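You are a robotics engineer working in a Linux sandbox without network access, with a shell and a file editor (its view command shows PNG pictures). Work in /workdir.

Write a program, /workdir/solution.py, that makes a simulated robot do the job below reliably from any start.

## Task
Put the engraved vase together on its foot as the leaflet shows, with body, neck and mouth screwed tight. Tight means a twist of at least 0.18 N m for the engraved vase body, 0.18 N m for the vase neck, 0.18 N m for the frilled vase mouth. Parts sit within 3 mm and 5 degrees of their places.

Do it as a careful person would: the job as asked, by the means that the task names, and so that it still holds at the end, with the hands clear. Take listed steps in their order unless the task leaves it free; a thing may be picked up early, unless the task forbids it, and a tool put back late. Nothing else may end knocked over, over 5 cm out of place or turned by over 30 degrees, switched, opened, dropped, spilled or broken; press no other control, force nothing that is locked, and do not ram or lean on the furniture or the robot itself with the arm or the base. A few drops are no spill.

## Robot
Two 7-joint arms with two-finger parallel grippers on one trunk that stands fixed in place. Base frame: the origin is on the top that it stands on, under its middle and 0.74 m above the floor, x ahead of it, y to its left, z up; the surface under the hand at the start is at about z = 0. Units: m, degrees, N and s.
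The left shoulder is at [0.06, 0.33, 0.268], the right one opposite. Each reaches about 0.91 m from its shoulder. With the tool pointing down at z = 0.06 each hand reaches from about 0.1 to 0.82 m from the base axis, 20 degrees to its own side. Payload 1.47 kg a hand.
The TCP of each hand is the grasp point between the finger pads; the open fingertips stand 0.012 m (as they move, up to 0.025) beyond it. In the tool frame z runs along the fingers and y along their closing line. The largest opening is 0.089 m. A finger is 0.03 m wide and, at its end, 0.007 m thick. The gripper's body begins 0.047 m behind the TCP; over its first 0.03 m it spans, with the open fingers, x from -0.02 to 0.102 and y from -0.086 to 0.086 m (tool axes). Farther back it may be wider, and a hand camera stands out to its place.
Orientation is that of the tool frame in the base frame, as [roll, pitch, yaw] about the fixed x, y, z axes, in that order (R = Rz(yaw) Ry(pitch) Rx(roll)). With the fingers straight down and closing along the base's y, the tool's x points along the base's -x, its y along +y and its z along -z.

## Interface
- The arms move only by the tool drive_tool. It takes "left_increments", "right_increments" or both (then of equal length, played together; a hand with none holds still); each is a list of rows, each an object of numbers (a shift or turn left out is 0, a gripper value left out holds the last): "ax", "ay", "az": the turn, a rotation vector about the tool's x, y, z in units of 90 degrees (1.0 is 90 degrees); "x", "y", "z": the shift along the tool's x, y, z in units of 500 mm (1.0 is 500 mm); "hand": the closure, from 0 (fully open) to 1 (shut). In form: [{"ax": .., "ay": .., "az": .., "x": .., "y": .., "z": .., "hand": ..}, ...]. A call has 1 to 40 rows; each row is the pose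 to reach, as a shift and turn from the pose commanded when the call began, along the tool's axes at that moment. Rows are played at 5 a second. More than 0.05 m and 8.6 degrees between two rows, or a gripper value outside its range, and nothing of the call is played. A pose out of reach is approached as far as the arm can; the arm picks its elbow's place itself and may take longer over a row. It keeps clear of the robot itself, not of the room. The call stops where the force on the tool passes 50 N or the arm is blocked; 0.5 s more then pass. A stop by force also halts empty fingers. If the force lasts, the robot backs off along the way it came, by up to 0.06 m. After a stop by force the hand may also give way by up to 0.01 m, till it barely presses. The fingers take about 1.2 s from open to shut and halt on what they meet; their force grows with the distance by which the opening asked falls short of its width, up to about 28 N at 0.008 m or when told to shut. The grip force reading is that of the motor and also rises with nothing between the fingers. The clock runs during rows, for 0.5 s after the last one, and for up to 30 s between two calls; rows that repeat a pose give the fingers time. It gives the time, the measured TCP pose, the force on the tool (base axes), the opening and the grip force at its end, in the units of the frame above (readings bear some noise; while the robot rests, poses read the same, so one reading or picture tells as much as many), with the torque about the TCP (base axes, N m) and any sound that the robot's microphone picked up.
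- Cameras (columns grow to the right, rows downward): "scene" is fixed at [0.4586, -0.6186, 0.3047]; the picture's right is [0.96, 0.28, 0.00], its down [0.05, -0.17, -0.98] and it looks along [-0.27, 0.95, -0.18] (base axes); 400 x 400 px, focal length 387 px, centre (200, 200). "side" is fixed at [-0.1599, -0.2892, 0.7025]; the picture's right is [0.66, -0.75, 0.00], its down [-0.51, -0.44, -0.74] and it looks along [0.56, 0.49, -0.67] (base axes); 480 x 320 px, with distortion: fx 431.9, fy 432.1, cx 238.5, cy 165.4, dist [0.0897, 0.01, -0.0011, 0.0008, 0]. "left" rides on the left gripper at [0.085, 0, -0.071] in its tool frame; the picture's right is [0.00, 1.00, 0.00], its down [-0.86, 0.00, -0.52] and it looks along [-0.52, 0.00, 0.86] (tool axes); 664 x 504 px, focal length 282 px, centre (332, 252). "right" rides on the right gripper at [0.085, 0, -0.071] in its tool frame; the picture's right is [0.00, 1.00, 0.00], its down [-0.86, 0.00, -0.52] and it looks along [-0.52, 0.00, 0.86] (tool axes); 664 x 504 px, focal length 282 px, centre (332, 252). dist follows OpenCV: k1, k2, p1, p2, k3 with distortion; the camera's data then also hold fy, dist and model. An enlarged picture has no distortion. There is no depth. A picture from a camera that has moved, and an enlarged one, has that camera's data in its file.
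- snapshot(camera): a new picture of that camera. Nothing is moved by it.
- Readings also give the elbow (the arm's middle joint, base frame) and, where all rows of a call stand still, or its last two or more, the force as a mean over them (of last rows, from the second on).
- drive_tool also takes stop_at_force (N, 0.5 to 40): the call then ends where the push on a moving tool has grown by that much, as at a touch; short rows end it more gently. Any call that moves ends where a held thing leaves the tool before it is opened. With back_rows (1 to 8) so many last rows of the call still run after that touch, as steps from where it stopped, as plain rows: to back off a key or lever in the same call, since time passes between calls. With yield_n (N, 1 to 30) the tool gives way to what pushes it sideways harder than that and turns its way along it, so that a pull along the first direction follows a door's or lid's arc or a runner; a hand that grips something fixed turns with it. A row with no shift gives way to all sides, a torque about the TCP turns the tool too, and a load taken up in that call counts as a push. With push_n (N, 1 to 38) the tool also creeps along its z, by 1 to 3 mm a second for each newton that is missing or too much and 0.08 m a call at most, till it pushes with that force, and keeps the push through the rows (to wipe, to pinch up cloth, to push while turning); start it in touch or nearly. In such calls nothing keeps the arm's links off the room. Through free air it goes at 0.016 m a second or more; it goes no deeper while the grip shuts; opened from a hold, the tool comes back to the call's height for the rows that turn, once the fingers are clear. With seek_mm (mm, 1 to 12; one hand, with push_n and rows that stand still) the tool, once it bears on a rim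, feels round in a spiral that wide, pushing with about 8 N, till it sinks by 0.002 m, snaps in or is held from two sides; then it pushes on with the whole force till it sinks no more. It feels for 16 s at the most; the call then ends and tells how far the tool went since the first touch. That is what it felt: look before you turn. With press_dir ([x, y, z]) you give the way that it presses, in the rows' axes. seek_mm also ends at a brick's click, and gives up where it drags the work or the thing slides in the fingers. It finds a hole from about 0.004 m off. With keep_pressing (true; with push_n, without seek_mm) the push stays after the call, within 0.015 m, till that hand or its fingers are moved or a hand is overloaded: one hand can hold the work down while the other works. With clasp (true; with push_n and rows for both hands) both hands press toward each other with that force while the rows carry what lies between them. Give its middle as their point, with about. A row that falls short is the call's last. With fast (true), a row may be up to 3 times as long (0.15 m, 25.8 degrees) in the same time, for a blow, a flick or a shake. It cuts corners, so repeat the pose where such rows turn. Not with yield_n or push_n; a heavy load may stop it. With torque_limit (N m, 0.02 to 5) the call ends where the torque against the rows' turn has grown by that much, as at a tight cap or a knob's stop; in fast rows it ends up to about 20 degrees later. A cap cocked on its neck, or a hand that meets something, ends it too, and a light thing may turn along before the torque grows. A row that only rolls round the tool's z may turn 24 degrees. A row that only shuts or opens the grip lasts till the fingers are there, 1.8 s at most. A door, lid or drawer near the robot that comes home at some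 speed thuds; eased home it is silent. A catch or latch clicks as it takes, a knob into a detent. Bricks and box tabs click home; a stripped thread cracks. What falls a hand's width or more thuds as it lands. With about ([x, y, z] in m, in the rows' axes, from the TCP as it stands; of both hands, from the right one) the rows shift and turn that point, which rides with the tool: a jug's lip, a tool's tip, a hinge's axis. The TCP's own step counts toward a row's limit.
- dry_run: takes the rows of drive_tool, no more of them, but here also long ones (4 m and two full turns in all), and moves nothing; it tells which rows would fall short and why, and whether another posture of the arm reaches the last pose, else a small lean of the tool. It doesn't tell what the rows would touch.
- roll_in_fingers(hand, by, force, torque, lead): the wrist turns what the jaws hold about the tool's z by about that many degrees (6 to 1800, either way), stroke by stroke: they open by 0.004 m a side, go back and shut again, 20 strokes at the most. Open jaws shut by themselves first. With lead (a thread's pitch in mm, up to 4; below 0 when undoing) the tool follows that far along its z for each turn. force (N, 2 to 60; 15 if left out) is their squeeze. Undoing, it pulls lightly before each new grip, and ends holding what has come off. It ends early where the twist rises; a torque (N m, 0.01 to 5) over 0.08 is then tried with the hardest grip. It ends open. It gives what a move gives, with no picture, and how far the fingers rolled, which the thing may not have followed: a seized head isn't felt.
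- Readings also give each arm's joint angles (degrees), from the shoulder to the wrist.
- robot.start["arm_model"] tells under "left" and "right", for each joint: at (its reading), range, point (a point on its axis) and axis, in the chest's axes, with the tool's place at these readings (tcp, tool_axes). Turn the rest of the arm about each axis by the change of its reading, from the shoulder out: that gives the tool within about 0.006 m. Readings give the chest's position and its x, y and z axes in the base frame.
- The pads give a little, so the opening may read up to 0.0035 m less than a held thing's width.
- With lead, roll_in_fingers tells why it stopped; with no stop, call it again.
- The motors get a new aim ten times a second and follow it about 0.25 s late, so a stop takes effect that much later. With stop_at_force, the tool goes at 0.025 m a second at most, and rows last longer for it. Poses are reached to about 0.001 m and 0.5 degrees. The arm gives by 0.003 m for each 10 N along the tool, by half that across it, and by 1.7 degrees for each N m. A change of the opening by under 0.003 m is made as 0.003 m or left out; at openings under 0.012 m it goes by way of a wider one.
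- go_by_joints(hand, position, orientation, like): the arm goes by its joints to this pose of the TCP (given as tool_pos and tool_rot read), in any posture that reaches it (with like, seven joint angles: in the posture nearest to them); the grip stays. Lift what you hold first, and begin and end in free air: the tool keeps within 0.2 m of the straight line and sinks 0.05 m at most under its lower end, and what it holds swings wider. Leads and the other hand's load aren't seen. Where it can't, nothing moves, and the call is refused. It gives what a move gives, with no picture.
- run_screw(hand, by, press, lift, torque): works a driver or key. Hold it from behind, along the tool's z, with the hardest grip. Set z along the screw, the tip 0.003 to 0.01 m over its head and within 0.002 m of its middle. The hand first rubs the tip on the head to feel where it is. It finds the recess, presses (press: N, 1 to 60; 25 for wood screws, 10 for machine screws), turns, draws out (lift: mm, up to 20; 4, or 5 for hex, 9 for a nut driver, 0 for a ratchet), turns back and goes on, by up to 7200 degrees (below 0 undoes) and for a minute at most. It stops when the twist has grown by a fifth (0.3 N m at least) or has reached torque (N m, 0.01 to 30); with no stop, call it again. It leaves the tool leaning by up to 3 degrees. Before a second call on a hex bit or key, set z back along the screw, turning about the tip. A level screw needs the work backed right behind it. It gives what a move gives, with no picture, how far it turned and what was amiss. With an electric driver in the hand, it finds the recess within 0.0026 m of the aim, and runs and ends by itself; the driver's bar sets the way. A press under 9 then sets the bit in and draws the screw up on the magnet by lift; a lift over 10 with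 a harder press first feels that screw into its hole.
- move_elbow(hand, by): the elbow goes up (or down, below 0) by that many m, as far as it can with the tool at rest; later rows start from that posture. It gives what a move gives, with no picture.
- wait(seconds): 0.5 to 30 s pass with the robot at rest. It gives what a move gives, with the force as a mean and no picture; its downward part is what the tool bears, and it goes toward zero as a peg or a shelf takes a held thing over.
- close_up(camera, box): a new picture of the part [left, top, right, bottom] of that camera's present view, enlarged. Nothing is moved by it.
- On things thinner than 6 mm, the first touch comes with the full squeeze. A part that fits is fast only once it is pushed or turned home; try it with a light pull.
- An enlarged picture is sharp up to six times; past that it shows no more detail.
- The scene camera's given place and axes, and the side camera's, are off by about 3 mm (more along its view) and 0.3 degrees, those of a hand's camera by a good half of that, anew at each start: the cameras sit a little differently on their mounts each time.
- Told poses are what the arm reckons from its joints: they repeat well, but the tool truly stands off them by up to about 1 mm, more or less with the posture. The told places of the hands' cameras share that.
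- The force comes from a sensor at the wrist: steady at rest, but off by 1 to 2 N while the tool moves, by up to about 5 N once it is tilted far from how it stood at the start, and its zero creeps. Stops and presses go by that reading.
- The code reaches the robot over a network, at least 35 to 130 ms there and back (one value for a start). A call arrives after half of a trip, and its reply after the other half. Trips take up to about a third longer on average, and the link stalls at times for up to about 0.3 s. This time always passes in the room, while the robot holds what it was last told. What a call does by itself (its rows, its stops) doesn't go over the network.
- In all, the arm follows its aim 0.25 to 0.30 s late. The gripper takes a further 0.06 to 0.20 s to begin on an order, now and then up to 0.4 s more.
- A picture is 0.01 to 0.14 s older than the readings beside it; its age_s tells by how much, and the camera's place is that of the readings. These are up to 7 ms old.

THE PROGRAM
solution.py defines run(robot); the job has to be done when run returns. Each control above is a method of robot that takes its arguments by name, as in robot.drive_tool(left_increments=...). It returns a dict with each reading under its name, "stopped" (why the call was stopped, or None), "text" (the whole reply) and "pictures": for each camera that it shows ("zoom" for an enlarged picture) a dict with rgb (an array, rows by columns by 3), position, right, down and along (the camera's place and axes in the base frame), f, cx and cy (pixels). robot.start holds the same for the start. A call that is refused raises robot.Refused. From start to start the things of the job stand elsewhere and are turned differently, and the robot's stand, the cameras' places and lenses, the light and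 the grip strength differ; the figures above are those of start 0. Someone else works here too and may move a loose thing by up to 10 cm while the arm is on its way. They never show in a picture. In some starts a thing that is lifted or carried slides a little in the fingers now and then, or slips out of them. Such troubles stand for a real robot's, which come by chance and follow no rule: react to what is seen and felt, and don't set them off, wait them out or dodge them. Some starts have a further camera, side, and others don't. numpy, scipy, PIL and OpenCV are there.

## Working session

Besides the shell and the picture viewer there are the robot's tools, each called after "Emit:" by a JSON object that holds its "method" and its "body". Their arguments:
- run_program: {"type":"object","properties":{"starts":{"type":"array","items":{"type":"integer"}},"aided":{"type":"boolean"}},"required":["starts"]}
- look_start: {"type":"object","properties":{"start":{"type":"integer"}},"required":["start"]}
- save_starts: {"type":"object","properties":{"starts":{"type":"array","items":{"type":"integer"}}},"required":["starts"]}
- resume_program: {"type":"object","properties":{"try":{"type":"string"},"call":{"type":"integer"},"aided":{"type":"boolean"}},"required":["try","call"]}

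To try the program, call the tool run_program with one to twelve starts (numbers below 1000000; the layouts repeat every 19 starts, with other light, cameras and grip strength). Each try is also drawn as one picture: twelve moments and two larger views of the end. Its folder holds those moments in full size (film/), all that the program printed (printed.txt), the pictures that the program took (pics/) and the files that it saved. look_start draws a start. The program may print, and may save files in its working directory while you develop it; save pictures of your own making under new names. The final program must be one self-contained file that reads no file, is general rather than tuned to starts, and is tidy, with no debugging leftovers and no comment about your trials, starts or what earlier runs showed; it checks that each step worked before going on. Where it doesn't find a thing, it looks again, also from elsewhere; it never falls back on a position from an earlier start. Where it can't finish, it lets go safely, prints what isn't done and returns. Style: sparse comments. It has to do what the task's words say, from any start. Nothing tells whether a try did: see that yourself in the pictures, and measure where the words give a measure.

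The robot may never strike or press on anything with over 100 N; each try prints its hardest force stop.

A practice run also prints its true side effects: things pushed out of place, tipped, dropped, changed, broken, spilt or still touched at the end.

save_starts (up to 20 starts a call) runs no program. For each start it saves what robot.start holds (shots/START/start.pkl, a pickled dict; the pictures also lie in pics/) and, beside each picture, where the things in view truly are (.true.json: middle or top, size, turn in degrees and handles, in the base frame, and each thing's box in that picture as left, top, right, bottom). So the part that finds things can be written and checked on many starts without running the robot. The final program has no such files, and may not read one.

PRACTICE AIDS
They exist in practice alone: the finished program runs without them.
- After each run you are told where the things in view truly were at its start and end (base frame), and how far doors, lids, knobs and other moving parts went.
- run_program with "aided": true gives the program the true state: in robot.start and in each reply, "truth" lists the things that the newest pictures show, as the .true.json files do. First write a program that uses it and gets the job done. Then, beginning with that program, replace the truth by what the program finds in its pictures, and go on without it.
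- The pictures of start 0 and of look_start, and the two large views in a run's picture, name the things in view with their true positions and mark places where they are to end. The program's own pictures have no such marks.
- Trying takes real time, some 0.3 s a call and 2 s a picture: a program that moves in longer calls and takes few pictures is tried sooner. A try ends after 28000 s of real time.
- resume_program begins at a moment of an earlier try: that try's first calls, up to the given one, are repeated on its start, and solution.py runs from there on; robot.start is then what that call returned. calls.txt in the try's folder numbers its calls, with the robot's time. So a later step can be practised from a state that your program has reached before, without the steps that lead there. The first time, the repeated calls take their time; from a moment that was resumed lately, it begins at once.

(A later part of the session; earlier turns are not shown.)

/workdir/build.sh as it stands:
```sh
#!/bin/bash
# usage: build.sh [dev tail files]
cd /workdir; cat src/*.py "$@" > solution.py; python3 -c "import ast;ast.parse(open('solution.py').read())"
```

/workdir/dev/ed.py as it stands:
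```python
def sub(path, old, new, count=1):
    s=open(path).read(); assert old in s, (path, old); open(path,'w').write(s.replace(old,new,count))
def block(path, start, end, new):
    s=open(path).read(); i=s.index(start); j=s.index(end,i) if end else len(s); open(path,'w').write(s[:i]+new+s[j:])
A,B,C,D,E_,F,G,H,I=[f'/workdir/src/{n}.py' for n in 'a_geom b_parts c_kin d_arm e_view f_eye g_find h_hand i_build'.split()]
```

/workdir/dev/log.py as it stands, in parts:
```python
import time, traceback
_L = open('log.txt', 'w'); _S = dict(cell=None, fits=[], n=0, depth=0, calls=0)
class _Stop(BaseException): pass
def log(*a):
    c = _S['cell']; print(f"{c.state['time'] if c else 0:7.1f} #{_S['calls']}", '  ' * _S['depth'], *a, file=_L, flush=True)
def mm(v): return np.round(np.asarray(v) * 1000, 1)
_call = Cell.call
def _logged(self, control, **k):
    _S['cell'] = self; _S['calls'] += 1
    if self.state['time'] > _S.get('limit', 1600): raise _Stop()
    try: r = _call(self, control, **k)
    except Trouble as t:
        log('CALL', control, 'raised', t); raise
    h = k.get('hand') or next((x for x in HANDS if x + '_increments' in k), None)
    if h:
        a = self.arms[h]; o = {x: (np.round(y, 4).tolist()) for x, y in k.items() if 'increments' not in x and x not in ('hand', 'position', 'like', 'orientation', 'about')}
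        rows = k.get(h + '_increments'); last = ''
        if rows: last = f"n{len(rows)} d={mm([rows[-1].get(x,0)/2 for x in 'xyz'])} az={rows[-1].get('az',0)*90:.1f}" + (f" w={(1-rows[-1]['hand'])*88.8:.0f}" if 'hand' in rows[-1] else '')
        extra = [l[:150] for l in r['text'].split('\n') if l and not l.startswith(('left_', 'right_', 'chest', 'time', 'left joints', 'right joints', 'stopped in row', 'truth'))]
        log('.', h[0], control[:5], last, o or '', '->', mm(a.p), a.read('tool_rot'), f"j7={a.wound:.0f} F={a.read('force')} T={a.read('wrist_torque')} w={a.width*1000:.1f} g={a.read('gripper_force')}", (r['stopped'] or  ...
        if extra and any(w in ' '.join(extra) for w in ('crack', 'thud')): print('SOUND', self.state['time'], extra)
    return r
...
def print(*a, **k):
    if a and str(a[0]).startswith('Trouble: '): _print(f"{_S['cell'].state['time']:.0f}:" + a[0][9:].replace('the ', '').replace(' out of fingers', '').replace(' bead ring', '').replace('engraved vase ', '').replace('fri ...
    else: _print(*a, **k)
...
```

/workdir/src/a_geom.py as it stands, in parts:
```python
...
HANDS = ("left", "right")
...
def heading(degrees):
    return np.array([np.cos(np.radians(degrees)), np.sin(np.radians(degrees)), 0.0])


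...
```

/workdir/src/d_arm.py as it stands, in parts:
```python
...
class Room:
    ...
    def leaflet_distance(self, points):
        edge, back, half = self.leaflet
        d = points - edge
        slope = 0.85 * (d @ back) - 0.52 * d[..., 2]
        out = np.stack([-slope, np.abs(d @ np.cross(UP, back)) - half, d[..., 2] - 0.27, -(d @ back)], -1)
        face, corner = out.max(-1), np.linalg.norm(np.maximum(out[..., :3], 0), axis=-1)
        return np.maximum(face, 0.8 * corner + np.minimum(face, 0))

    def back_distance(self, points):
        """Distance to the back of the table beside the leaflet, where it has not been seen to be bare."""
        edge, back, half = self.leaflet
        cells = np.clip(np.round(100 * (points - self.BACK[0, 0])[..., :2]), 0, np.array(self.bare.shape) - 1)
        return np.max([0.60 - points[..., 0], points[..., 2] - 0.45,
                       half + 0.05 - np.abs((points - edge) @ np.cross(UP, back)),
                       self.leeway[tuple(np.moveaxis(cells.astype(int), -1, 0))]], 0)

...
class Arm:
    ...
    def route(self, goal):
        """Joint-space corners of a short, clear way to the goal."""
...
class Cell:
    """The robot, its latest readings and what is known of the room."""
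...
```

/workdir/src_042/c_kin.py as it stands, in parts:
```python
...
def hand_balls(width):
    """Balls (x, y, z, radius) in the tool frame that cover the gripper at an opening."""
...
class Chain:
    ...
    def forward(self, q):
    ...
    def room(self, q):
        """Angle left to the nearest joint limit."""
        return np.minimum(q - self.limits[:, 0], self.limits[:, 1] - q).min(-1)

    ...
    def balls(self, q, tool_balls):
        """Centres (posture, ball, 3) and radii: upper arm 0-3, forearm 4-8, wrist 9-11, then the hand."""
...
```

Emit:
{"method": "resume_program", "body": {"try": "046_start122", "call": 608, "aided": true}}

```text
start 122: the program ran to its end; ended at 889 s after 4 calls; force stops 1, the hardest at 50 N; side effects: sv neck is still touched; picture: runs/047_start122/film.png
truly, at the start (base frame, m): vase foot middle [0.441, -0.083, 0.019], turned -173.0 degrees; wide bead ring middle [0.361, -0.06, 0.006], turned -84.0 degrees; vase shoulder middle [0.408, -0.193, 0.013], turned 44.0 degrees; reeded bead ring middle [0.253, 0.086, 0.005], turned -128.0 degrees; small bead ring middle [0.354, 0.054, 0.006], turned 86.0 degrees; engraved vase body middle [0.271, 0.404, 0.025], turned -157.0 degrees; vase neck middle [0.248, -0.087, 0.013], turned -92.0 degrees; frilled vase mouth middle [0.287, 0.191, 0.02], turned 46.0 degrees; leaflet middle [0.608, 0.092, 0.133], turned -95.0 degrees; rouge can middle [0.645, -0.45, 0.021], turned -110.0 degrees
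truly, at the end (base frame, m): vase foot middle [0.364, -0.124, 0.019], turned 128.0 degrees; wide bead ring middle [0.364, -0.125, 0.022], turned 65.0 degrees; vase shoulder middle [0.364, -0.124, 0.149], turned 163.0 degrees; reeded bead ring middle [0.364, -0.125, 0.166], turned 170.0 degrees; small bead ring middle [0.354, 0.054, 0.006], turned 86.0 degrees; engraved vase body middle [0.364, -0.124, 0.105], turned 2.0 degrees; vase neck middle [0.486, 0.309, 0.156], turned 50.0 degrees; frilled vase mouth middle [0.287, 0.191, 0.02], turned 46.0 degrees; leaflet middle [0.625, 0.098, 0.133], turned -98.0 degrees; polished show vase middle [0.655, 0.66, 0.201], turned -90.0 degrees
[  -9.    1.    8.  125.    8.   61. -106.] [487.4 311.  171. ] time: 888.7
left_tool_pos: [0.4874, 0.311, 0.171]
left_tool_rot: [175.0, -8.2, -100.1]
left_force: [0.3, -0.4, -0.9]
left_wrist_torque: [0.07, 0.06, -0.05]
left_grip_width: 0.0265
left_gripper_force: 28.2
left_joint angles: [-9.1, 0.7, 8.3, 125.0, 8.0, 61.1, -105.5]
left_elbow: [0.1158, 0.3312, 0.56]
right_tool_pos: [0.2686, -0.6904, 0.2413]
right_tool_rot: [-179.9, -2.0, -60.0]
right_force: [-0.1
4 [195.9 332.4 598.7] to 0.745: 474.1
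5 [252.7 333.1 557.8] to 0.745: 437.3
6 [309.6 333.9 517. ] to 0.745: 375.4
7 [374.5 334.7 470.3] to 0.745: 300.5
8 [439.5 335.5 423.6] to 0.745: 230.5
9 [515.  342.  417.2] to 0.745: 178.0
10 [510.  336.4 372.8] to 0.745: 188.0
11 [471.7 332.5 371.1] to 0.745: 218.3
```

Emit:
{"method": "resume_program", "body": {"try": "046_start122", "call": 607, "aided": true}}

```text
start 122: the program ran to its end; ended at 885 s after 4 calls; force stops 1, the hardest at 50 N; side effects: sv neck is still touched; sectioned leaflet is still touched; picture: runs/048_start122/film.png
truly, at the start (base frame, m): vase foot middle [0.441, -0.083, 0.019], turned -173.0 degrees; wide bead ring middle [0.361, -0.06, 0.006], turned -84.0 degrees; vase shoulder middle [0.408, -0.193, 0.013], turned 44.0 degrees; reeded bead ring middle [0.253, 0.086, 0.005], turned -128.0 degrees; small bead ring middle [0.354, 0.054, 0.006], turned 86.0 degrees; engraved vase body middle [0.271, 0.404, 0.025], turned -157.0 degrees; vase neck middle [0.248, -0.087, 0.013], turned -92.0 degrees; frilled vase mouth middle [0.287, 0.191, 0.02], turned 46.0 degrees; leaflet middle [0.608, 0.092, 0.133], turned -95.0 degrees; rouge can middle [0.645, -0.45, 0.021], turned -110.0 degrees
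truly, at the end (base frame, m): vase foot middle [0.364, -0.124, 0.019], turned 128.0 degrees; wide bead ring middle [0.364, -0.125, 0.022], turned 65.0 degrees; vase shoulder middle [0.364, -0.124, 0.149], turned 163.0 degrees; small bead ring middle [0.354, 0.054, 0.006], turned 86.0 degrees; engraved vase body middle [0.364, -0.124, 0.105], turned 2.0 degrees; vase neck middle [0.557, 0.335, 0.228], turned 98.0 degrees; frilled vase mouth middle [0.287, 0.191, 0.02], turned 46.0 degrees; leaflet middle [0.625, 0.098, 0.133], turned -98.0 degrees; polished show vase middle [0.655, 0.66, 0.201], turned -90.0 degrees
[ -9.  52.  42.  50. -43. 130. -24.] [565.2 329.3 239.9] time: 885.0
left_tool_pos: [0.5652, 0.3293, 0.2399]
left_tool_rot: [172.2, 43.7, -45.6]
left_force: [-0.1, 2.0, -1.6]
left_wrist_torque: [-0.15, 0.08, 0.14]
left_grip_width: 0.0265
left_gripper_force: 28.2
left_joint angles: [-8.9, 51.6, 41.6, 50.1, -42.8, 130.0, -24.5]
left_elbow: [0.3158, 0.3352, 0.419]
right_tool_pos: [0.2686, -0.6905, 0.2414]
right_tool_rot: [-179.9, -2.1, -60.0]
right_force: 
4 [374.  355.4 483.3] to 0.745: 296.0
5 [438.9 329.5 479.7] to 0.745: 251.1
6 [503.8 303.5 476.1] to 0.745: 181.2
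7 [578.  273.9 472. ] to 0.745: 97.0
8 [652.2 244.3 467.9] to 0.745: 17.8
9 [709.3 231.5 419.1] to 0.745: -16.3
10 [683.4 249.1 386.9] to 0.745: 14.6
11 [652.  257.5 407.6] to 0.745: 38.0
```

```bash
cd /workdir
cat > dev/e18.py <<'E'
def run(robot):
    for h in HANDS: robot.start.setdefault("pictures", {})[h] = robot.snapshot(camera=h)["pictures"][h]
    cell = Cell(robot); arm = cell.arms['left']; room = cell.room
    back = heading(-5); room.leaflet = (np.array([0.608, 0.092, 0]) - 0.0965 * back, back, 0.222)
    q0, q1 = arm.q, np.radians([-8.9, 51.6, 41.6, 50.1, -42.8, 130.0, -24.5])
    print(np.degrees(q0).round(1))
    for t in (0, 0.25, 0.5, 0.75, 1, 1.25, 1.5, 2, 2.5):
        q = q0 + t * (q1 - q0); c, r = arm.chain.balls(q, hand_balls(0.0265))
        print(t, mm(arm.chain.forward(q)[0][0]), 'wall', mm((0.74 - c[0, :, 0] - r).min()), 'leaflet', mm((room.leaflet_distance(c[0]) - r).min()), 'closed strip', mm((room.back_distance(c[0]) - r).min()))
E
./build.sh dev/util.py dev/log.py dev/e18.py
```

```text
(no output)
```

Emit:
{"method": "resume_program", "body": {"try": "046_start122", "call": 606, "aided": true}}

```text
start 122: the program ran to its end; ended at 881 s after 2 calls; force stops 0; side effects: sv neck is still touched; picture: runs/049_start122/film.png
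truly, at the start (base frame, m): vase foot middle [0.441, -0.083, 0.019], turned -173.0 degrees; wide bead ring middle [0.361, -0.06, 0.006], turned -84.0 degrees; vase shoulder middle [0.408, -0.193, 0.013], turned 44.0 degrees; reeded bead ring middle [0.253, 0.086, 0.005], turned -128.0 degrees; small bead ring middle [0.354, 0.054, 0.006], turned 86.0 degrees; engraved vase body middle [0.271, 0.404, 0.025], turned -157.0 degrees; vase neck middle [0.248, -0.087, 0.013], turned -92.0 degrees; frilled vase mouth middle [0.287, 0.191, 0.02], turned 46.0 degrees; leaflet middle [0.608, 0.092, 0.133], turned -95.0 degrees; rouge can middle [0.645, -0.45, 0.021], turned -110.0 degrees
truly, at the end (base frame, m): vase foot middle [0.364, -0.124, 0.019], turned 128.0 degrees; wide bead ring middle [0.364, -0.125, 0.022], turned 65.0 degrees; vase shoulder middle [0.364, -0.124, 0.149], turned 163.0 degrees; reeded bead ring middle [0.364, -0.125, 0.166], turned 170.0 degrees; small bead ring middle [0.354, 0.054, 0.006], turned 86.0 degrees; engraved vase body middle [0.364, -0.124, 0.105], turned 2.0 degrees; vase neck middle [0.63, 0.385, 0.306], turned -13.0 degrees; frilled vase mouth middle [0.287, 0.191, 0.02], turned 46.0 degrees; polished show vase middle [0.655, 0.66, 0.201], turned -90.0 degrees; leaflet middle [0.608, 0.092, 0.133], turned -95.0 degrees
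[ -39.9  -10.4   33.5  131.5  -42.6   13.  -118.8]
0 [619.6 379.4 315.7] wall 87.1 leaflet 67.5 closed strip -37.8
0.25 [656.8 372.2 303.4] wall 50.3 leaflet 47.1 closed strip -42.5
0.5 [659.5 361.5 281.6] wall 30.8 leaflet 34.1 closed strip -26.0
0.75 [626.5 347.3 255.7] wall 15.1 leaflet 3.7 closed strip -14.1
1 [565.5 329.6 239.9] wall -21.3 leaflet -7.0 closed strip 3.9
1.25 [496.2 310.  249.5] wall -27.0 leaflet 6.4 closed strip 24.0
1.5 [446.  290.9 286.5] wall -29.3 leaflet -58.5 closed strip 40.3
2 [464.4 260.  366.4] wall 40.9 leaflet -73.4 closed strip 29.5
2.5 [545.3 269.  346.8] wall 162.3 leaflet 31.9 closed strip 56.0
```

```bash
cd /workdir && python - <<'E'
import sys; sys.path.insert(0,'dev')
from ed import *
sub('dev/log.py',"""    try: r = _call(self, control, **k)
""","""    if control == 'go_by_joints': print(f"{self.state['time']:.1f}", k['hand'], *np.degrees(self.arms[k['hand']].q).round(1), *np.round(k['like'], 1), end=' ', file=_J)
    try:
        try: r = _call(self, control, **k)
        finally:
            if control == 'go_by_joints': print(*np.degrees(self.arms[k['hand']].q).round(1), f"{self.state['time']:.1f}", file=_J, flush=True)
""")
sub('dev/log.py',"_L = open('log.txt', 'w');","_L = open('log.txt', 'w'); _J = open('joints.txt', 'w');")
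E
echo "_S['limit'] = 900" > dev/lim.py; ./build.sh dev/util.py dev/log.py dev/e17.py dev/lim.py
```

```text
(no output)
```

Emit:
{"method": "run_program", "body": {"starts": [122], "aided": true}}

```text
start 122: the program ran to its end; ended at 901 s after 573 calls; force stops 0; side effects: sv neck is still touched; picture: runs/050_start122/film.png
truly, at the start (base frame, m): vase foot middle [0.441, -0.083, 0.019], turned -173.0 degrees; wide bead ring middle [0.361, -0.06, 0.006], turned -84.0 degrees; vase shoulder middle [0.408, -0.193, 0.013], turned 44.0 degrees; reeded bead ring middle [0.253, 0.086, 0.005], turned -128.0 degrees; small bead ring middle [0.354, 0.054, 0.006], turned 86.0 degrees; engraved vase body middle [0.271, 0.404, 0.025], turned -157.0 degrees; vase neck middle [0.248, -0.087, 0.013], turned -92.0 degrees; frilled vase mouth middle [0.287, 0.191, 0.02], turned 46.0 degrees; leaflet middle [0.608, 0.092, 0.133], turned -95.0 degrees; rouge can middle [0.645, -0.45, 0.021], turned -110.0 degrees
truly, at the end (base frame, m): vase foot middle [0.442, -0.079, 0.019], turned 131.0 degrees; wide bead ring middle [0.441, -0.079, 0.022], turned 11.0 degrees; vase shoulder middle [0.442, -0.079, 0.149], turned 102.0 degrees; reeded bead ring middle [0.441, -0.08, 0.166], turned 142.0 degrees; small bead ring middle [0.354, 0.054, 0.006], turned 86.0 degrees; engraved vase body middle [0.442, -0.079, 0.105], turned 16.0 degrees; vase neck middle [0.49, 0.298, 0.212], turned -95.0 degrees; frilled vase mouth middle [0.287, 0.191, 0.02], turned 46.0 degrees; leaflet middle [0.608, 0.092, 0.133], turned -95.0 degrees; polished show vase middle [0.655, 0.66, 0.201], turned -90.0 degrees
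 body twist 0.33; 378:
DROP vase shoulder ([0.437, -0.138], 0); 470:vase shoulder slipped; 556:reeded slipped; 603:
DROP leaflet ring ([0.488, 0.179], 0); 777:
DROP base neck ([-0.023, -0.237], 100); DEV LIMIT
t 900.6
```

```bash
cd /workdir; ls; wc -l src/*
```

```text
base.py
build.sh
dev
fk.sh
fk2.sh
grid.py
kin.py
lg.sh
lib.py
mont.py
pics
runs
shape.py
shots
solution.py
src
src_020
src_021
src_034
src_040
src_042
src_ctx2
start0
tr.py
tw.py
v
   78 src/a_geom.py
  182 src/b_parts.py
  119 src/c_kin.py
  352 src/d_arm.py
  212 src/e_view.py
   62 src/f_eye.py
  191 src/g_find.py
  413 src/h_hand.py
  420 src/i_build.py
 2029 total
```

```bash
cd /workdir; ls runs | tail -30; cat runs/050_start122/joints.txt | head -100
```

```text
040_start311
040_start312
040_start313
040_start314
040_start317
040_start320
041_start309
042_start399
042_start402
042_start404
042_start405
042_start407
042_start410
042_start411
042_start412
042_start413
042_start414
042_start416
042_start417
043_start405
044_start405
045_start18
046_start121
046_start122
046_start124
046_start131
047_start122
048_start122
049_start122
050_start122
0.0 right -62.1 -17.3 51.2 116.2 13.8 75.3 164.3 -60.0 -12.0 0.0 128.0 0.0 62.0 0.0 -57.8 -12.1 -2.2 128.0 -0.3 62.0 0.0 4.1
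4.1 left 32.5 -10.3 6.8 113.0 1.2 77.2 -141.2 44.3 -23.7 -0.8 106.6 -5.8 91.3 43.1 41.9 -23.6 1.0 106.5 -5.2 91.2 42.2 8.6
41.4 left 41.9 -23.6 1.0 106.5 -5.2 91.2 42.2 51.3 -26.8 0.3 154.3 0.2 52.5 119.9 48.6 -26.8 3.1 154.2 1.6 52.6 118.5 44.0
58.9 left 65.7 -23.5 -14.3 156.7 -8.0 46.5 106.5 2.9 -17.8 -7.2 142.4 -4.0 54.2 53.2 2.5 -17.6 -6.9 142.1 -3.8 54.4 53.0 61.1
61.1 left 2.5 -17.6 -6.9 142.1 -3.8 54.4 53.0 -60.0 -12.0 0.0 128.0 0.0 62.0 0.0 -57.3 -12.2 -2.3 128.2 -0.6 61.9 0.7 64.0
64.0 right -57.8 -12.0 -2.1 128.0 -0.3 62.0 0.1 -21.4 -8.5 -3.0 121.5 2.4 71.3 20.5 -22.6 -8.7 -2.0 121.6 2.6 71.3 20.4 66.4
66.4 right -22.6 -8.7 -2.0 121.6 2.6 71.3 20.4 15.0 -5.0 -3.9 115.0 5.2 80.6 41.0 14.3 -5.0 -3.1 114.9 5.0 80.8 41.1 68.0
68.0 right 14.3 -5.0 -3.1 114.9 5.0 80.8 41.1 65.0 2.9 0.3 125.5 -0.0 51.6 120.0 62.0 2.8 3.3 125.6 -0.1 51.7 120.2 71.2
89.6 right 16.2 8.2 49.8 128.0 -8.7 46.9 -112.2 -29.1 -3.6 36.8 123.7 -0.4 68.1 -68.8 -27.6 -3.6 35.5 123.8 -0.4 67.9 -68.7 92.2
92.2 right -27.6 -3.6 35.5 123.8 -0.4 67.9 -68.7 -60.0 -12.0 0.0 128.0 0.0 62.0 0.0 -60.4 -11.9 0.5 127.9 0.1 62.0 0.0 95.2
95.2 left -57.3 -12.1 -2.5 128.1 -0.6 61.9 0.6 -17.5 -18.3 3.0 127.9 -4.6 77.5 -0.6 -17.7 -18.0 3.1 127.6 -4.5 77.8 -0.5 97.8
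97.8 left -17.7 -18.0 3.1 127.6 -4.5 77.8 -0.5 17.5 -1.8 1.4 125.1 -2.2 60.5 -4.1 14.9 -1.7 3.9 124.8 -2.1 60.8 -4.2 99.4
99.4 left 14.9 -1.7 3.9 124.8 -2.1 60.8 -4.2 52.7 14.3 -0.3 122.6 0.1 43.1 -7.7 50.9 14.3 1.6 122.5 -0.8 43.4 -7.1 100.9
109.5 left 50.0 15.5 2.5 122.8 -1.1 41.6 -6.8 47.2 24.1 -0.0 104.7 0.0 51.2 -120.0 45.9 24.2 1.4 104.4 -0.6 51.5 -119.6 112.9
137.8 left 81.0 33.8 -38.7 103.9 26.7 51.8 121.2 20.1 -17.0 -4.6 126.4 20.6 85.3 -49.6 20.6 -16.8 -5.0 126.1 20.4 85.5 -49.5 142.1
142.1 left 20.6 -16.8 -5.0 126.1 20.4 85.5 -49.5 -45.0 -10.4 -4.9 157.7 30.4 65.1 -153.4 -41.3 -10.6 -8.8 157.9 29.8 64.7 -152.8 145.0
154.5 left -38.6 -12.3 -7.7 160.3 32.2 63.2 -151.3 -37.7 25.1 -0.5 102.4 15.4 95.2 17.3 -35.3 24.9 -3.2 102.4 16.1 95.2 16.5 160.1
160.1 left -35.3 24.9 -3.2 102.4 16.1 95.2 16.5 -37.5 28.7 -0.5 104.0 15.5 90.1 16.0 -38.3 28.7 0.3 103.9 15.2 90.0 16.0 161.1
173.9 left -37.8 29.3 -0.4 101.8 15.2 91.7 16.5 -23.1 -12.0 0.0 128.0 0.0 62.0 17.0 -23.1 -12.0 0.2 127.8 -0.1 62.3 17.0 175.5
175.5 left -23.1 -12.0 0.2 127.8 -0.1 62.3 17.0 -22.8 -22.2 -0.4 145.6 -0.2 56.6 17.0 -23.1 -22.2 0.0 145.6 -0.1 56.6 17.0 176.8
184.6 left -22.8 -21.7 -0.6 146.9 0.0 54.8 16.7 -22.8 -24.6 -0.6 142.3 -0.0 62.3 16.7 -22.7 -24.6 -0.6 142.2 -0.1 62.4 16.8 187.6
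187.6 left -22.7 -24.6 -0.6 142.2 -0.1 62.4 16.8 12.3 -3.1 -0.2 119.5 -0.1 63.5 68.4 9.0 -2.9 3.0 119.2 0.1 63.9 68.0 190.3
190.3 left 9.0 -2.9 3.0 119.2 0.1 63.9 68.0 47.3 18.4 0.3 96.9 -0.1 64.7 120.1 47.3 18.4 0.2 96.9 0.0 64.7 120.0 192.2
225.8 left 39.2 17.2 8.4 95.8 -0.6 66.4 126.4 -1.6 -12.9 -2.1 115.9 -2.4 90.1 13.6 1.2 -12.7 -4.7 115.6 -2.8 90.3 14.0 229.0
229.0 left 1.2 -12.7 -4.7 115.6 -2.8 90.3 14.0 -60.0 -12.0 0.0 128.0 0.0 62.0 0.0 -57.4 -11.9 -2.3 127.9 -0.6 62.0 0.4 231.8
231.8 right -60.3 -12.1 0.3 128.0 0.1 62.0 -0.1 -23.8 -10.1 0.5 127.4 2.4 63.1 31.4 -23.1 -10.2 0.2 127.5 1.9 62.9 32.0 233.4
233.4 right -23.1 -10.2 0.2 127.5 1.9 62.9 32.0 12.6 -8.1 0.7 126.8 4.7 64.2 62.9 12.8 -8.2 0.5 126.8 4.7 64.1 63.2 235.2
235.2 right 12.8 -8.2 0.5 126.8 4.7 64.1 63.2 32.8 -1.8 0.3 122.7 0.0 59.1 120.0 19.6 -1.9 13.4 122.7 0.4 59.1 119.7 237.2
341.3 right 19.3 -1.9 13.6 118.8 0.7 63.8 -129.8 9.3 -5.6 9.8 108.3 2.4 86.9 -93.2 11.6 -5.6 7.4 108.3 2.1 86.9 -93.1 343.3
343.3 right 11.6 -5.6 7.4 108.3 2.1 86.9 -93.1 -24.2 -8.8 3.7 118.2 1.0 74.4 -46.6 -19.5 -8.8 -0.9 118.1 0.5 74.4 -46.0 345.2
345.2 right -19.5 -8.8 -0.9 118.1 0.5 74.4 -46.0 -60.0 -12.0 0.0 128.0 0.0 62.0 0.0 -57.5 -11.8 -2.4 127.7 -0.4 62.3 0.4 347.1
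347.1 left -57.3 -12.0 -2.4 128.0 -0.7 62.0 0.3 -1.6 -12.9 -2.1 115.9 -2.4 90.1 13.6 -1.7 -12.8 -2.0 115.9 -2.6 90.0 13.6 350.3
350.3 left -1.7 -12.8 -2.0 115.9 -2.6 90.0 13.6 37.8 11.2 -17.4 92.1 7.9 85.8 0.2 38.2 11.3 -17.6 92.1 7.7 85.8 0.1 351.9
351.9 left 38.2 11.3 -17.6 92.1 7.7 85.8 0.1 77.2 35.2 -32.7 68.3 18.3 81.5 -13.3 74.9 34.8 -29.1 67.7 16.3 81.7 -12.2 353.5
353.5 left 74.9 34.8 -29.1 67.7 16.3 81.7 -12.2 78.2 41.5 -29.4 85.0 22.2 59.4 -16.5 76.0 40.7 -26.5 85.1 20.2 59.0 -15.6 354.9
365.0 left 76.3 42.1 -26.6 84.8 20.4 58.4 -15.4 75.7 35.2 -29.8 69.0 16.6 80.3 -12.5 73.7 34.9 -26.6 68.6 14.8 80.3 -11.7 367.4
367.4 left 73.7 34.9 -26.6 68.6 14.8 80.3 -11.7 47.1 16.3 -0.3 90.8 0.1 72.8 -120.1 45.6 16.1 1.4 91.1 -0.3 72.6 -119.5 370.3
370.3 left 45.6 16.1 1.4 91.1 -0.3 72.6 -119.5 60.3 31.7 -1.4 73.9 -14.7 77.6 -37.6 60.8 31.9 -2.3 73.6 -14.2 77.7 -38.0 373.0
373.0 left 60.8 31.9 -2.3 73.6 -14.2 77.7 -38.0 58.8 35.0 -2.0 84.7 -15.7 63.4 -35.5 58.9 35.2 -2.0 84.5 -15.6 63.5 -35.7 374.2
377.8 left 58.6 34.4 -1.2 83.9 -15.9 64.9 -35.6 58.7 32.4 -1.1 80.5 -15.4 70.2 -37.0 58.5 32.6 -0.8 80.2 -15.5 70.3 -36.9 379.1
379.1 left 58.5 32.6 -0.8 80.2 -15.5 70.3 -36.9 44.3 -23.7 -0.8 106.6 -5.8 91.3 43.1 42.9 -23.7 0.1 106.5 -5.2 91.3 42.6 381.5
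381.5 left 42.9 -23.7 0.1 106.5 -5.2 91.3 42.6 14.5 -41.2 -13.8 117.2 -9.5 95.0 1.9 13.2 -41.1 -13.2 117.3 -9.1 94.8 1.1 392.3
392.3 left 13.2 -41.1 -13.2 117.3 -9.1 94.8 1.1 -60.0 -12.0 0.0 128.0 0.0 62.0 0.0 -57.7 -12.0 -2.0 128.0 -0.6 62.1 0.7 398.0
398.0 right -57.4 -11.9 -2.5 127.8 -0.5 62.3 0.3 -11.1 -20.7 -0.9 119.4 -2.4 77.1 17.9 -11.0 -20.5 -1.1 119.2 -2.5 77.3 17.8 400.7
400.7 right -11.0 -20.5 -1.1 119.2 -2.5 77.3 17.8 35.2 -29.4 0.7 111.0 -4.3 91.9 35.4 36.4 -29.6 0.0 111.2 -4.8 91.8 35.8 402.5
407.6 right 36.3 -29.6 -0.1 111.2 -4.7 91.9 35.8 -11.8 -20.8 -0.0 119.6 -2.4 77.0 17.9 -11.8 -20.9 -0.5 119.8 -2.2 76.9 17.3 409.4
409.4 right -11.8 -20.9 -0.5 119.8 -2.2 76.9 17.3 -60.0 -12.0 0.0 128.0 0.0 62.0 0.0 -57.8 -11.9 -2.3 128.1 -0.6 61.8 0.3 411.1
411.1 left -57.7 -12.0 -2.0 128.1 -0.7 62.0 0.7 -17.8 -10.2 -3.2 119.4 0.5 81.2 -7.2 -18.3 -10.3 -3.0 119.6 0.4 81.0 -7.2 414.9
414.9 left -18.3 -10.3 -3.0 119.6 0.4 81.0 -7.2 22.0 -8.3 -4.5 110.8 1.7 100.4 -15.1 20.9 -8.3 -3.5 110.8 1.7 100.5 -15.4 416.5
416.5 left 20.9 -8.3 -3.5 110.8 1.7 100.5 -15.4 65.7 46.7 -3.5 57.3 -22.3 93.1 -54.9 64.8 46.7 -2.0 57.1 -23.1 93.4 -54.4 419.2
419.2 left 64.8 46.7 -2.0 57.1 -23.1 93.4 -54.4 65.2 50.9 -3.2 66.0 -22.7 81.1 -50.0 64.1 51.1 -1.3 65.7 -24.2 81.6 -49.5 420.3
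428.9 left 62.6 49.3 -0.7 69.9 -24.8 78.7 -49.2 75.9 36.7 -8.4 88.3 -31.1 48.7 -90.7 74.1 36.8 -6.0 87.8 -32.5 49.5 -90.0 432.3
432.3 left 74.1 36.8 -6.0 87.8 -32.5 49.5 -90.0 76.1 40.3 -9.0 89.2 -32.2 44.6 -88.1 74.0 40.2 -6.4 88.8 -34.2 45.5 -87.0 433.2
447.2 left 73.2 39.1 -4.8 89.0 -34.6 46.8 -87.2 49.7 -7.7 4.9 131.2 1.6 61.9 -84.0 49.4 -7.5 5.3 130.9 1.6 62.1 -83.9 449.7
449.7 left 49.4 -7.5 5.3 130.9 1.6 62.1 -83.9 -5.3 -9.8 2.7 129.4 0.8 62.1 -42.0 -4.2 -9.8 1.5 129.4 0.6 62.2 -41.7 451.7
451.7 left -4.2 -9.8 1.5 129.4 0.6 62.2 -41.7 -60.0 -12.0 0.0 128.0 0.0 62.0 0.0 -57.7 -12.0 -2.0 127.9 -0.6 62.0 0.7 454.5
454.5 right -57.6 -12.0 -2.3 128.0 -0.5 62.0 0.4 -22.8 -10.6 -1.0 139.6 -0.2 50.1 16.3 -23.0 -10.6 -1.0 139.5 -0.1 50.3 15.9 456.9
456.9 right -23.0 -10.6 -1.0 139.5 -0.1 50.3 15.9 12.1 -9.3 0.2 151.1 0.1 38.2 32.2 11.5 -9.3 0.6 151.2 0.0 38.1 32.3 459.2
468.1 right 11.5 -7.6 1.0 151.4 0.4 36.4 31.9 12.2 -12.0 0.0 128.0 0.0 62.0 31.9 11.0 -11.8 1.2 129.4 0.3 60.1 31.7 470.5
470.5 right 11.0 -11.8 1.2 129.4 0.3 60.1 31.7 -39.4 -9.0 -0.9 129.5 7.3 67.9 13.3 -38.7 -9.1 -1.7 129.6 7.2 67.7 13.1 472.7
472.7 right -38.7 -9.1 -1.7 129.6 7.2 67.7 13.1 -60.0 -12.0 0.0 128.0 0.0 62.0 0.0 -57.9 -11.9 -1.8 127.9 -0.3 62.2 0.6 474.8
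474.8 left -57.6 -12.0 -1.9 128.0 -0.6 62.0 0.8 -9.7 -39.2 -1.0 117.4 0.8 93.9 -10.4 -9.9 -39.3 -0.5 117.5 0.8 93.5 -10.2 476.6
476.6 left -9.9 -39.3 -0.5 117.5 0.8 93.5 -10.2 -60.0 -12.0 0.0 128.0 0.0 62.0 0.0 -57.9 -11.8 -1.9 127.8 -0.4 62.2 0.5 487.1
487.1 right -57.9 -11.9 -1.8 127.9 -0.3 62.2 0.6 -11.4 -20.7 -0.5 119.5 -2.3 77.0 18.0 -11.3 -20.7 -0.8 119.5 -2.2 76.9 18.0 489.7
489.7 right -11.3 -20.7 -0.8 119.5 -2.2 76.9 18.0 35.2 -29.4 0.7 111.0 -4.3 91.9 35.4 36.3 -29.6 0.1 111.1 -4.8 92.1 36.2 491.7
496.0 right 36.3 -29.6 0.0 111.1 -4.8 92.0 35.6 32.5 -30.2 -0.7 123.3 0.6 88.7 34.6 31.0 -30.4 0.2 123.3 1.2 88.6 34.0 498.0
498.0 right 31.0 -30.4 0.2 123.3 1.2 88.6 34.0 12.3 2.3 0.7 138.0 -0.0 39.6 13.0 14.9 2.3 -2.0 138.1 0.4 39.6 12.5 499.9
507.6 right 14.9 3.5 -1.7 138.6 -0.4 37.9 13.3 20.7 -12.3 -0.2 128.7 -2.8 63.1 120.3 19.2 -12.2 1.2 128.6 -2.4 63.4 119.7 511.4
511.4 right 19.2 -12.2 1.2 128.6 -2.4 63.4 119.7 33.1 -3.4 0.3 115.4 0.0 68.0 120.0 24.9 -3.6 8.1 115.5 0.7 68.0 119.3 513.3
544.4 right 27.4 -3.5 5.8 121.2 0.4 61.1 -130.0 27.4 -5.1 5.7 116.2 0.5 67.6 -130.1 27.2 -5.2 5.8 116.3 0.6 67.6 -130.1 545.4
545.4 right 27.2 -5.2 5.8 116.3 0.6 67.6 -130.1 65.1 9.3 0.1 129.3 -0.0 41.3 -54.7 58.8 9.3 6.5 129.5 -1.4 41.3 -53.8 547.7
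558.4 right 61.1 3.0 4.0 125.9 -0.1 51.1 -55.0 30.3 -6.7 1.8 119.2 -1.4 65.1 -52.7 30.1 -6.7 1.7 119.1 -1.3 65.2 -53.0 560.0
560.0 right 30.1 -6.7 1.7 119.1 -1.3 65.2 -53.0 -0.6 -16.4 -0.5 112.4 -2.7 79.1 -50.3 -0.3 -16.5 -0.5 112.5 -3.0 79.0 -50.2 562.3
562.3 right -0.3 -16.5 -0.5 112.5 -3.0 79.0 -50.2 -60.0 -12.0 0.0 128.0 0.0 62.0 0.0 -58.0 -12.0 -1.9 128.0 -0.3 62.2 0.5 564.3
564.3 left -57.7 -12.0 -1.8 128.0 -0.6 62.1 0.6 -6.7 -17.8 -1.3 117.3 -3.2 76.7 21.9 -6.9 -17.8 -1.3 117.3 -3.1 76.6 22.0 567.0
567.0 left -6.9 -17.8 -1.3 117.3 -3.1 76.6 22.0 44.3 -23.7 -0.8 106.6 -5.8 91.3 43.1 42.1 -23.6 0.9 106.4 -5.3 91.5 42.6 569.0
572.3 left 42.0 -23.6 0.8 106.5 -5.2 91.5 42.5 -9.0 -17.8 0.4 117.3 -2.6 76.8 21.2 -8.4 -17.8 -0.2 117.1 -2.7 77.0 21.1 575.0
575.0 left -8.4 -17.8 -0.2 117.1 -2.7 77.0 21.1 -60.0 -12.0 0.0 128.0 0.0 62.0 0.0 -58.3 -12.2 -1.6 128.2 -0.3 61.8 0.3 577.0
577.0 right -57.9 -12.1 -1.9 128.2 -0.5 61.9 0.5 -10.8 -15.4 -0.7 129.7 0.7 63.3 18.1 -10.9 -15.3 -0.8 129.6 0.8 63.4 18.0 579.7
579.7 right -10.9 -15.3 -0.8 129.6 0.8 63.4 18.0 36.2 -18.7 0.6 131.2 1.9 64.8 35.7 34.5 -18.6 2.0 131.0 2.4 65.1 35.1 582.3
582.3 right 34.5 -18.6 2.0 131.0 2.4 65.1 35.1 65.7 9.2 -0.6 129.6 0.1 41.3 45.0 66.6 9.2 -1.7 129.6 0.6 41.1 44.5 583.8
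592.3 right 65.6 10.5 -0.6 129.8 0.3 39.7 44.8 65.7 9.2 -0.6 129.6 0.1 41.3 45.0 65.6 9.2 -0.5 129.6 0.3 41.2 44.9 593.5
593.5 right 65.6 9.2 -0.5 129.6 0.3 41.2 44.9 33.1 -3.3 0.3 115.6 0.0 67.8 120.0 30.3 -3.3 3.1 115.5 0.2 67.7 119.9 595.8
595.8 right 30.3 -3.3 3.1 115.5 0.2 67.7 119.9 50.0 39.9 0.1 81.2 0.5 53.7 28.5 49.3 39.9 1.1 81.3 -0.3 53.6 29.1 599.0
603.0 right 49.0 38.9 1.5 81.1 -0.5 54.8 29.1 30.3 -3.3 3.1 115.5 0.2 67.7 119.9 33.1 -3.3 0.3 115.4 0.1 67.8 119.9 607.1
607.1 right 33.1 -3.3 0.3 115.4 0.1 67.8 119.9 -30.4 -14.5 0.7 113.5 1.7 81.6 15.8 -28.6 -14.6 -0.9 113.6 1.4 81.5 16.1 610.0
610.0 right -28.6 -14.6 -0.9 113.6 1.4 81.5 16.1 -60.0 -12.0 0.0 128.0 0.0 62.0 0.0 -57.5 -12.1 -2.3 128.0 -0.2 62.1 0.2 612.3
612.3 left -58.2 -12.2 -1.7 128.2 -0.4 61.8 0.3 -9.7 -39.2 -1.0 117.4 0.8 93.9 -10.4 -10.0 -39.2 -0.7 117.3 1.0 93.9 -10.7 614.1
624.2 left -10.1 -39.0 -0.7 117.2 1.0 94.0 -10.5 -11.7 9.6 31.2 130.7 -7.6 41.3 -155.1 -7.6 9.3 27.2 130.7 -6.7 41.1 -155.4 628.1
636.0 left -11.7 11.2 31.1 131.0 -8.4 39.9 -154.7 -13.1 5.9 32.7 129.2 -3.9 46.1 -157.9 -12.7 5.9 32.3 129.2 -3.8 46.1 -157.9 637.3
637.3 left -12.7 5.9 32.3 129.2 -3.8 46.1 -157.9 47.1 16.4 -0.3 91.1 0.1 72.6 -120.1 44.7 16.4 2.5 91.1 -0.7 72.5 -119.7 640.1
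670.5 left 66.7 18.4 -23.4 95.0 8.4 68.2 126.7 65.6 17.9 -17.0 89.8 7.5 76.8 78.0 63.0 17.8 -13.9 89.6 6.3 76.9 78.6 672.4
672.4 left 63.0 17.8 -13.9 89.6 6.3 76.9 78.6 71.8 28.6 -0.6 99.5 -8.8 75.5 -17.3 71.0 28.7 0.3 99.4 -9.3 75.6 -17.1 675.1
683.1 left 69.8 27.4 1.3 102.9 -9.9 73.5 -16.6 69.8 24.1 1.4 100.8 -9.6 78.8 -17.4 69.5 24.0 1.7 101.0 -9.7 78.7 -17.3 684.7
684.7 left 69.5 24.0 1.7 101.0 -9.7 78.7 -17.3 58.8 27.3 0.8 101.9 12.3 73.5 22.8 57.9 27.4 1.8 101.8 11.9 73.4 23.0 686.3
701.2 left 57.0 27.2 2.7 100.5 11.3 74.9 23.4 56.6 21.0 2.7 92.7 11.1 88.7 25.8 56.1 20.8 3.4 92.9 10.9 88.4 26.1 703.0
703.0 left 56.1 20.8 3.4 92.9 10.9 88.4 26.1 17.3 4.1 2.7 108.6 9.4 85.9 19.2 18.9 4.2 0.9 108.4 9.4 86.1 19.1 704.8
704.8 left 18.9 4.2 0.9 108.4 9.4 86.1 19.1 -21.4 -12.6 2.0 124.3 7.9 83.5 12.4 -21.4 -12.7 1.7 124.2 8.0 83.5 12.0 706.5
706.5 left -21.4 -12.7 1.7 124.2 8.0 83.5 12.0 -60.0 -12.0 0.0 128.0 0.0 62.0 0.0 -58.0 -11.9 -1.7 127.9 -0.2 61.9 0.4 708.9
708.9 right -57.5 -11.9 -2.4 127.9 -0.2 62.1 0.1 -6.0 -3.2 -12.0 137.3 31.0 75.5 6.4 -9.7 -3.2 -8.3 137.3 31.1 75.7 6.5 710.9
```

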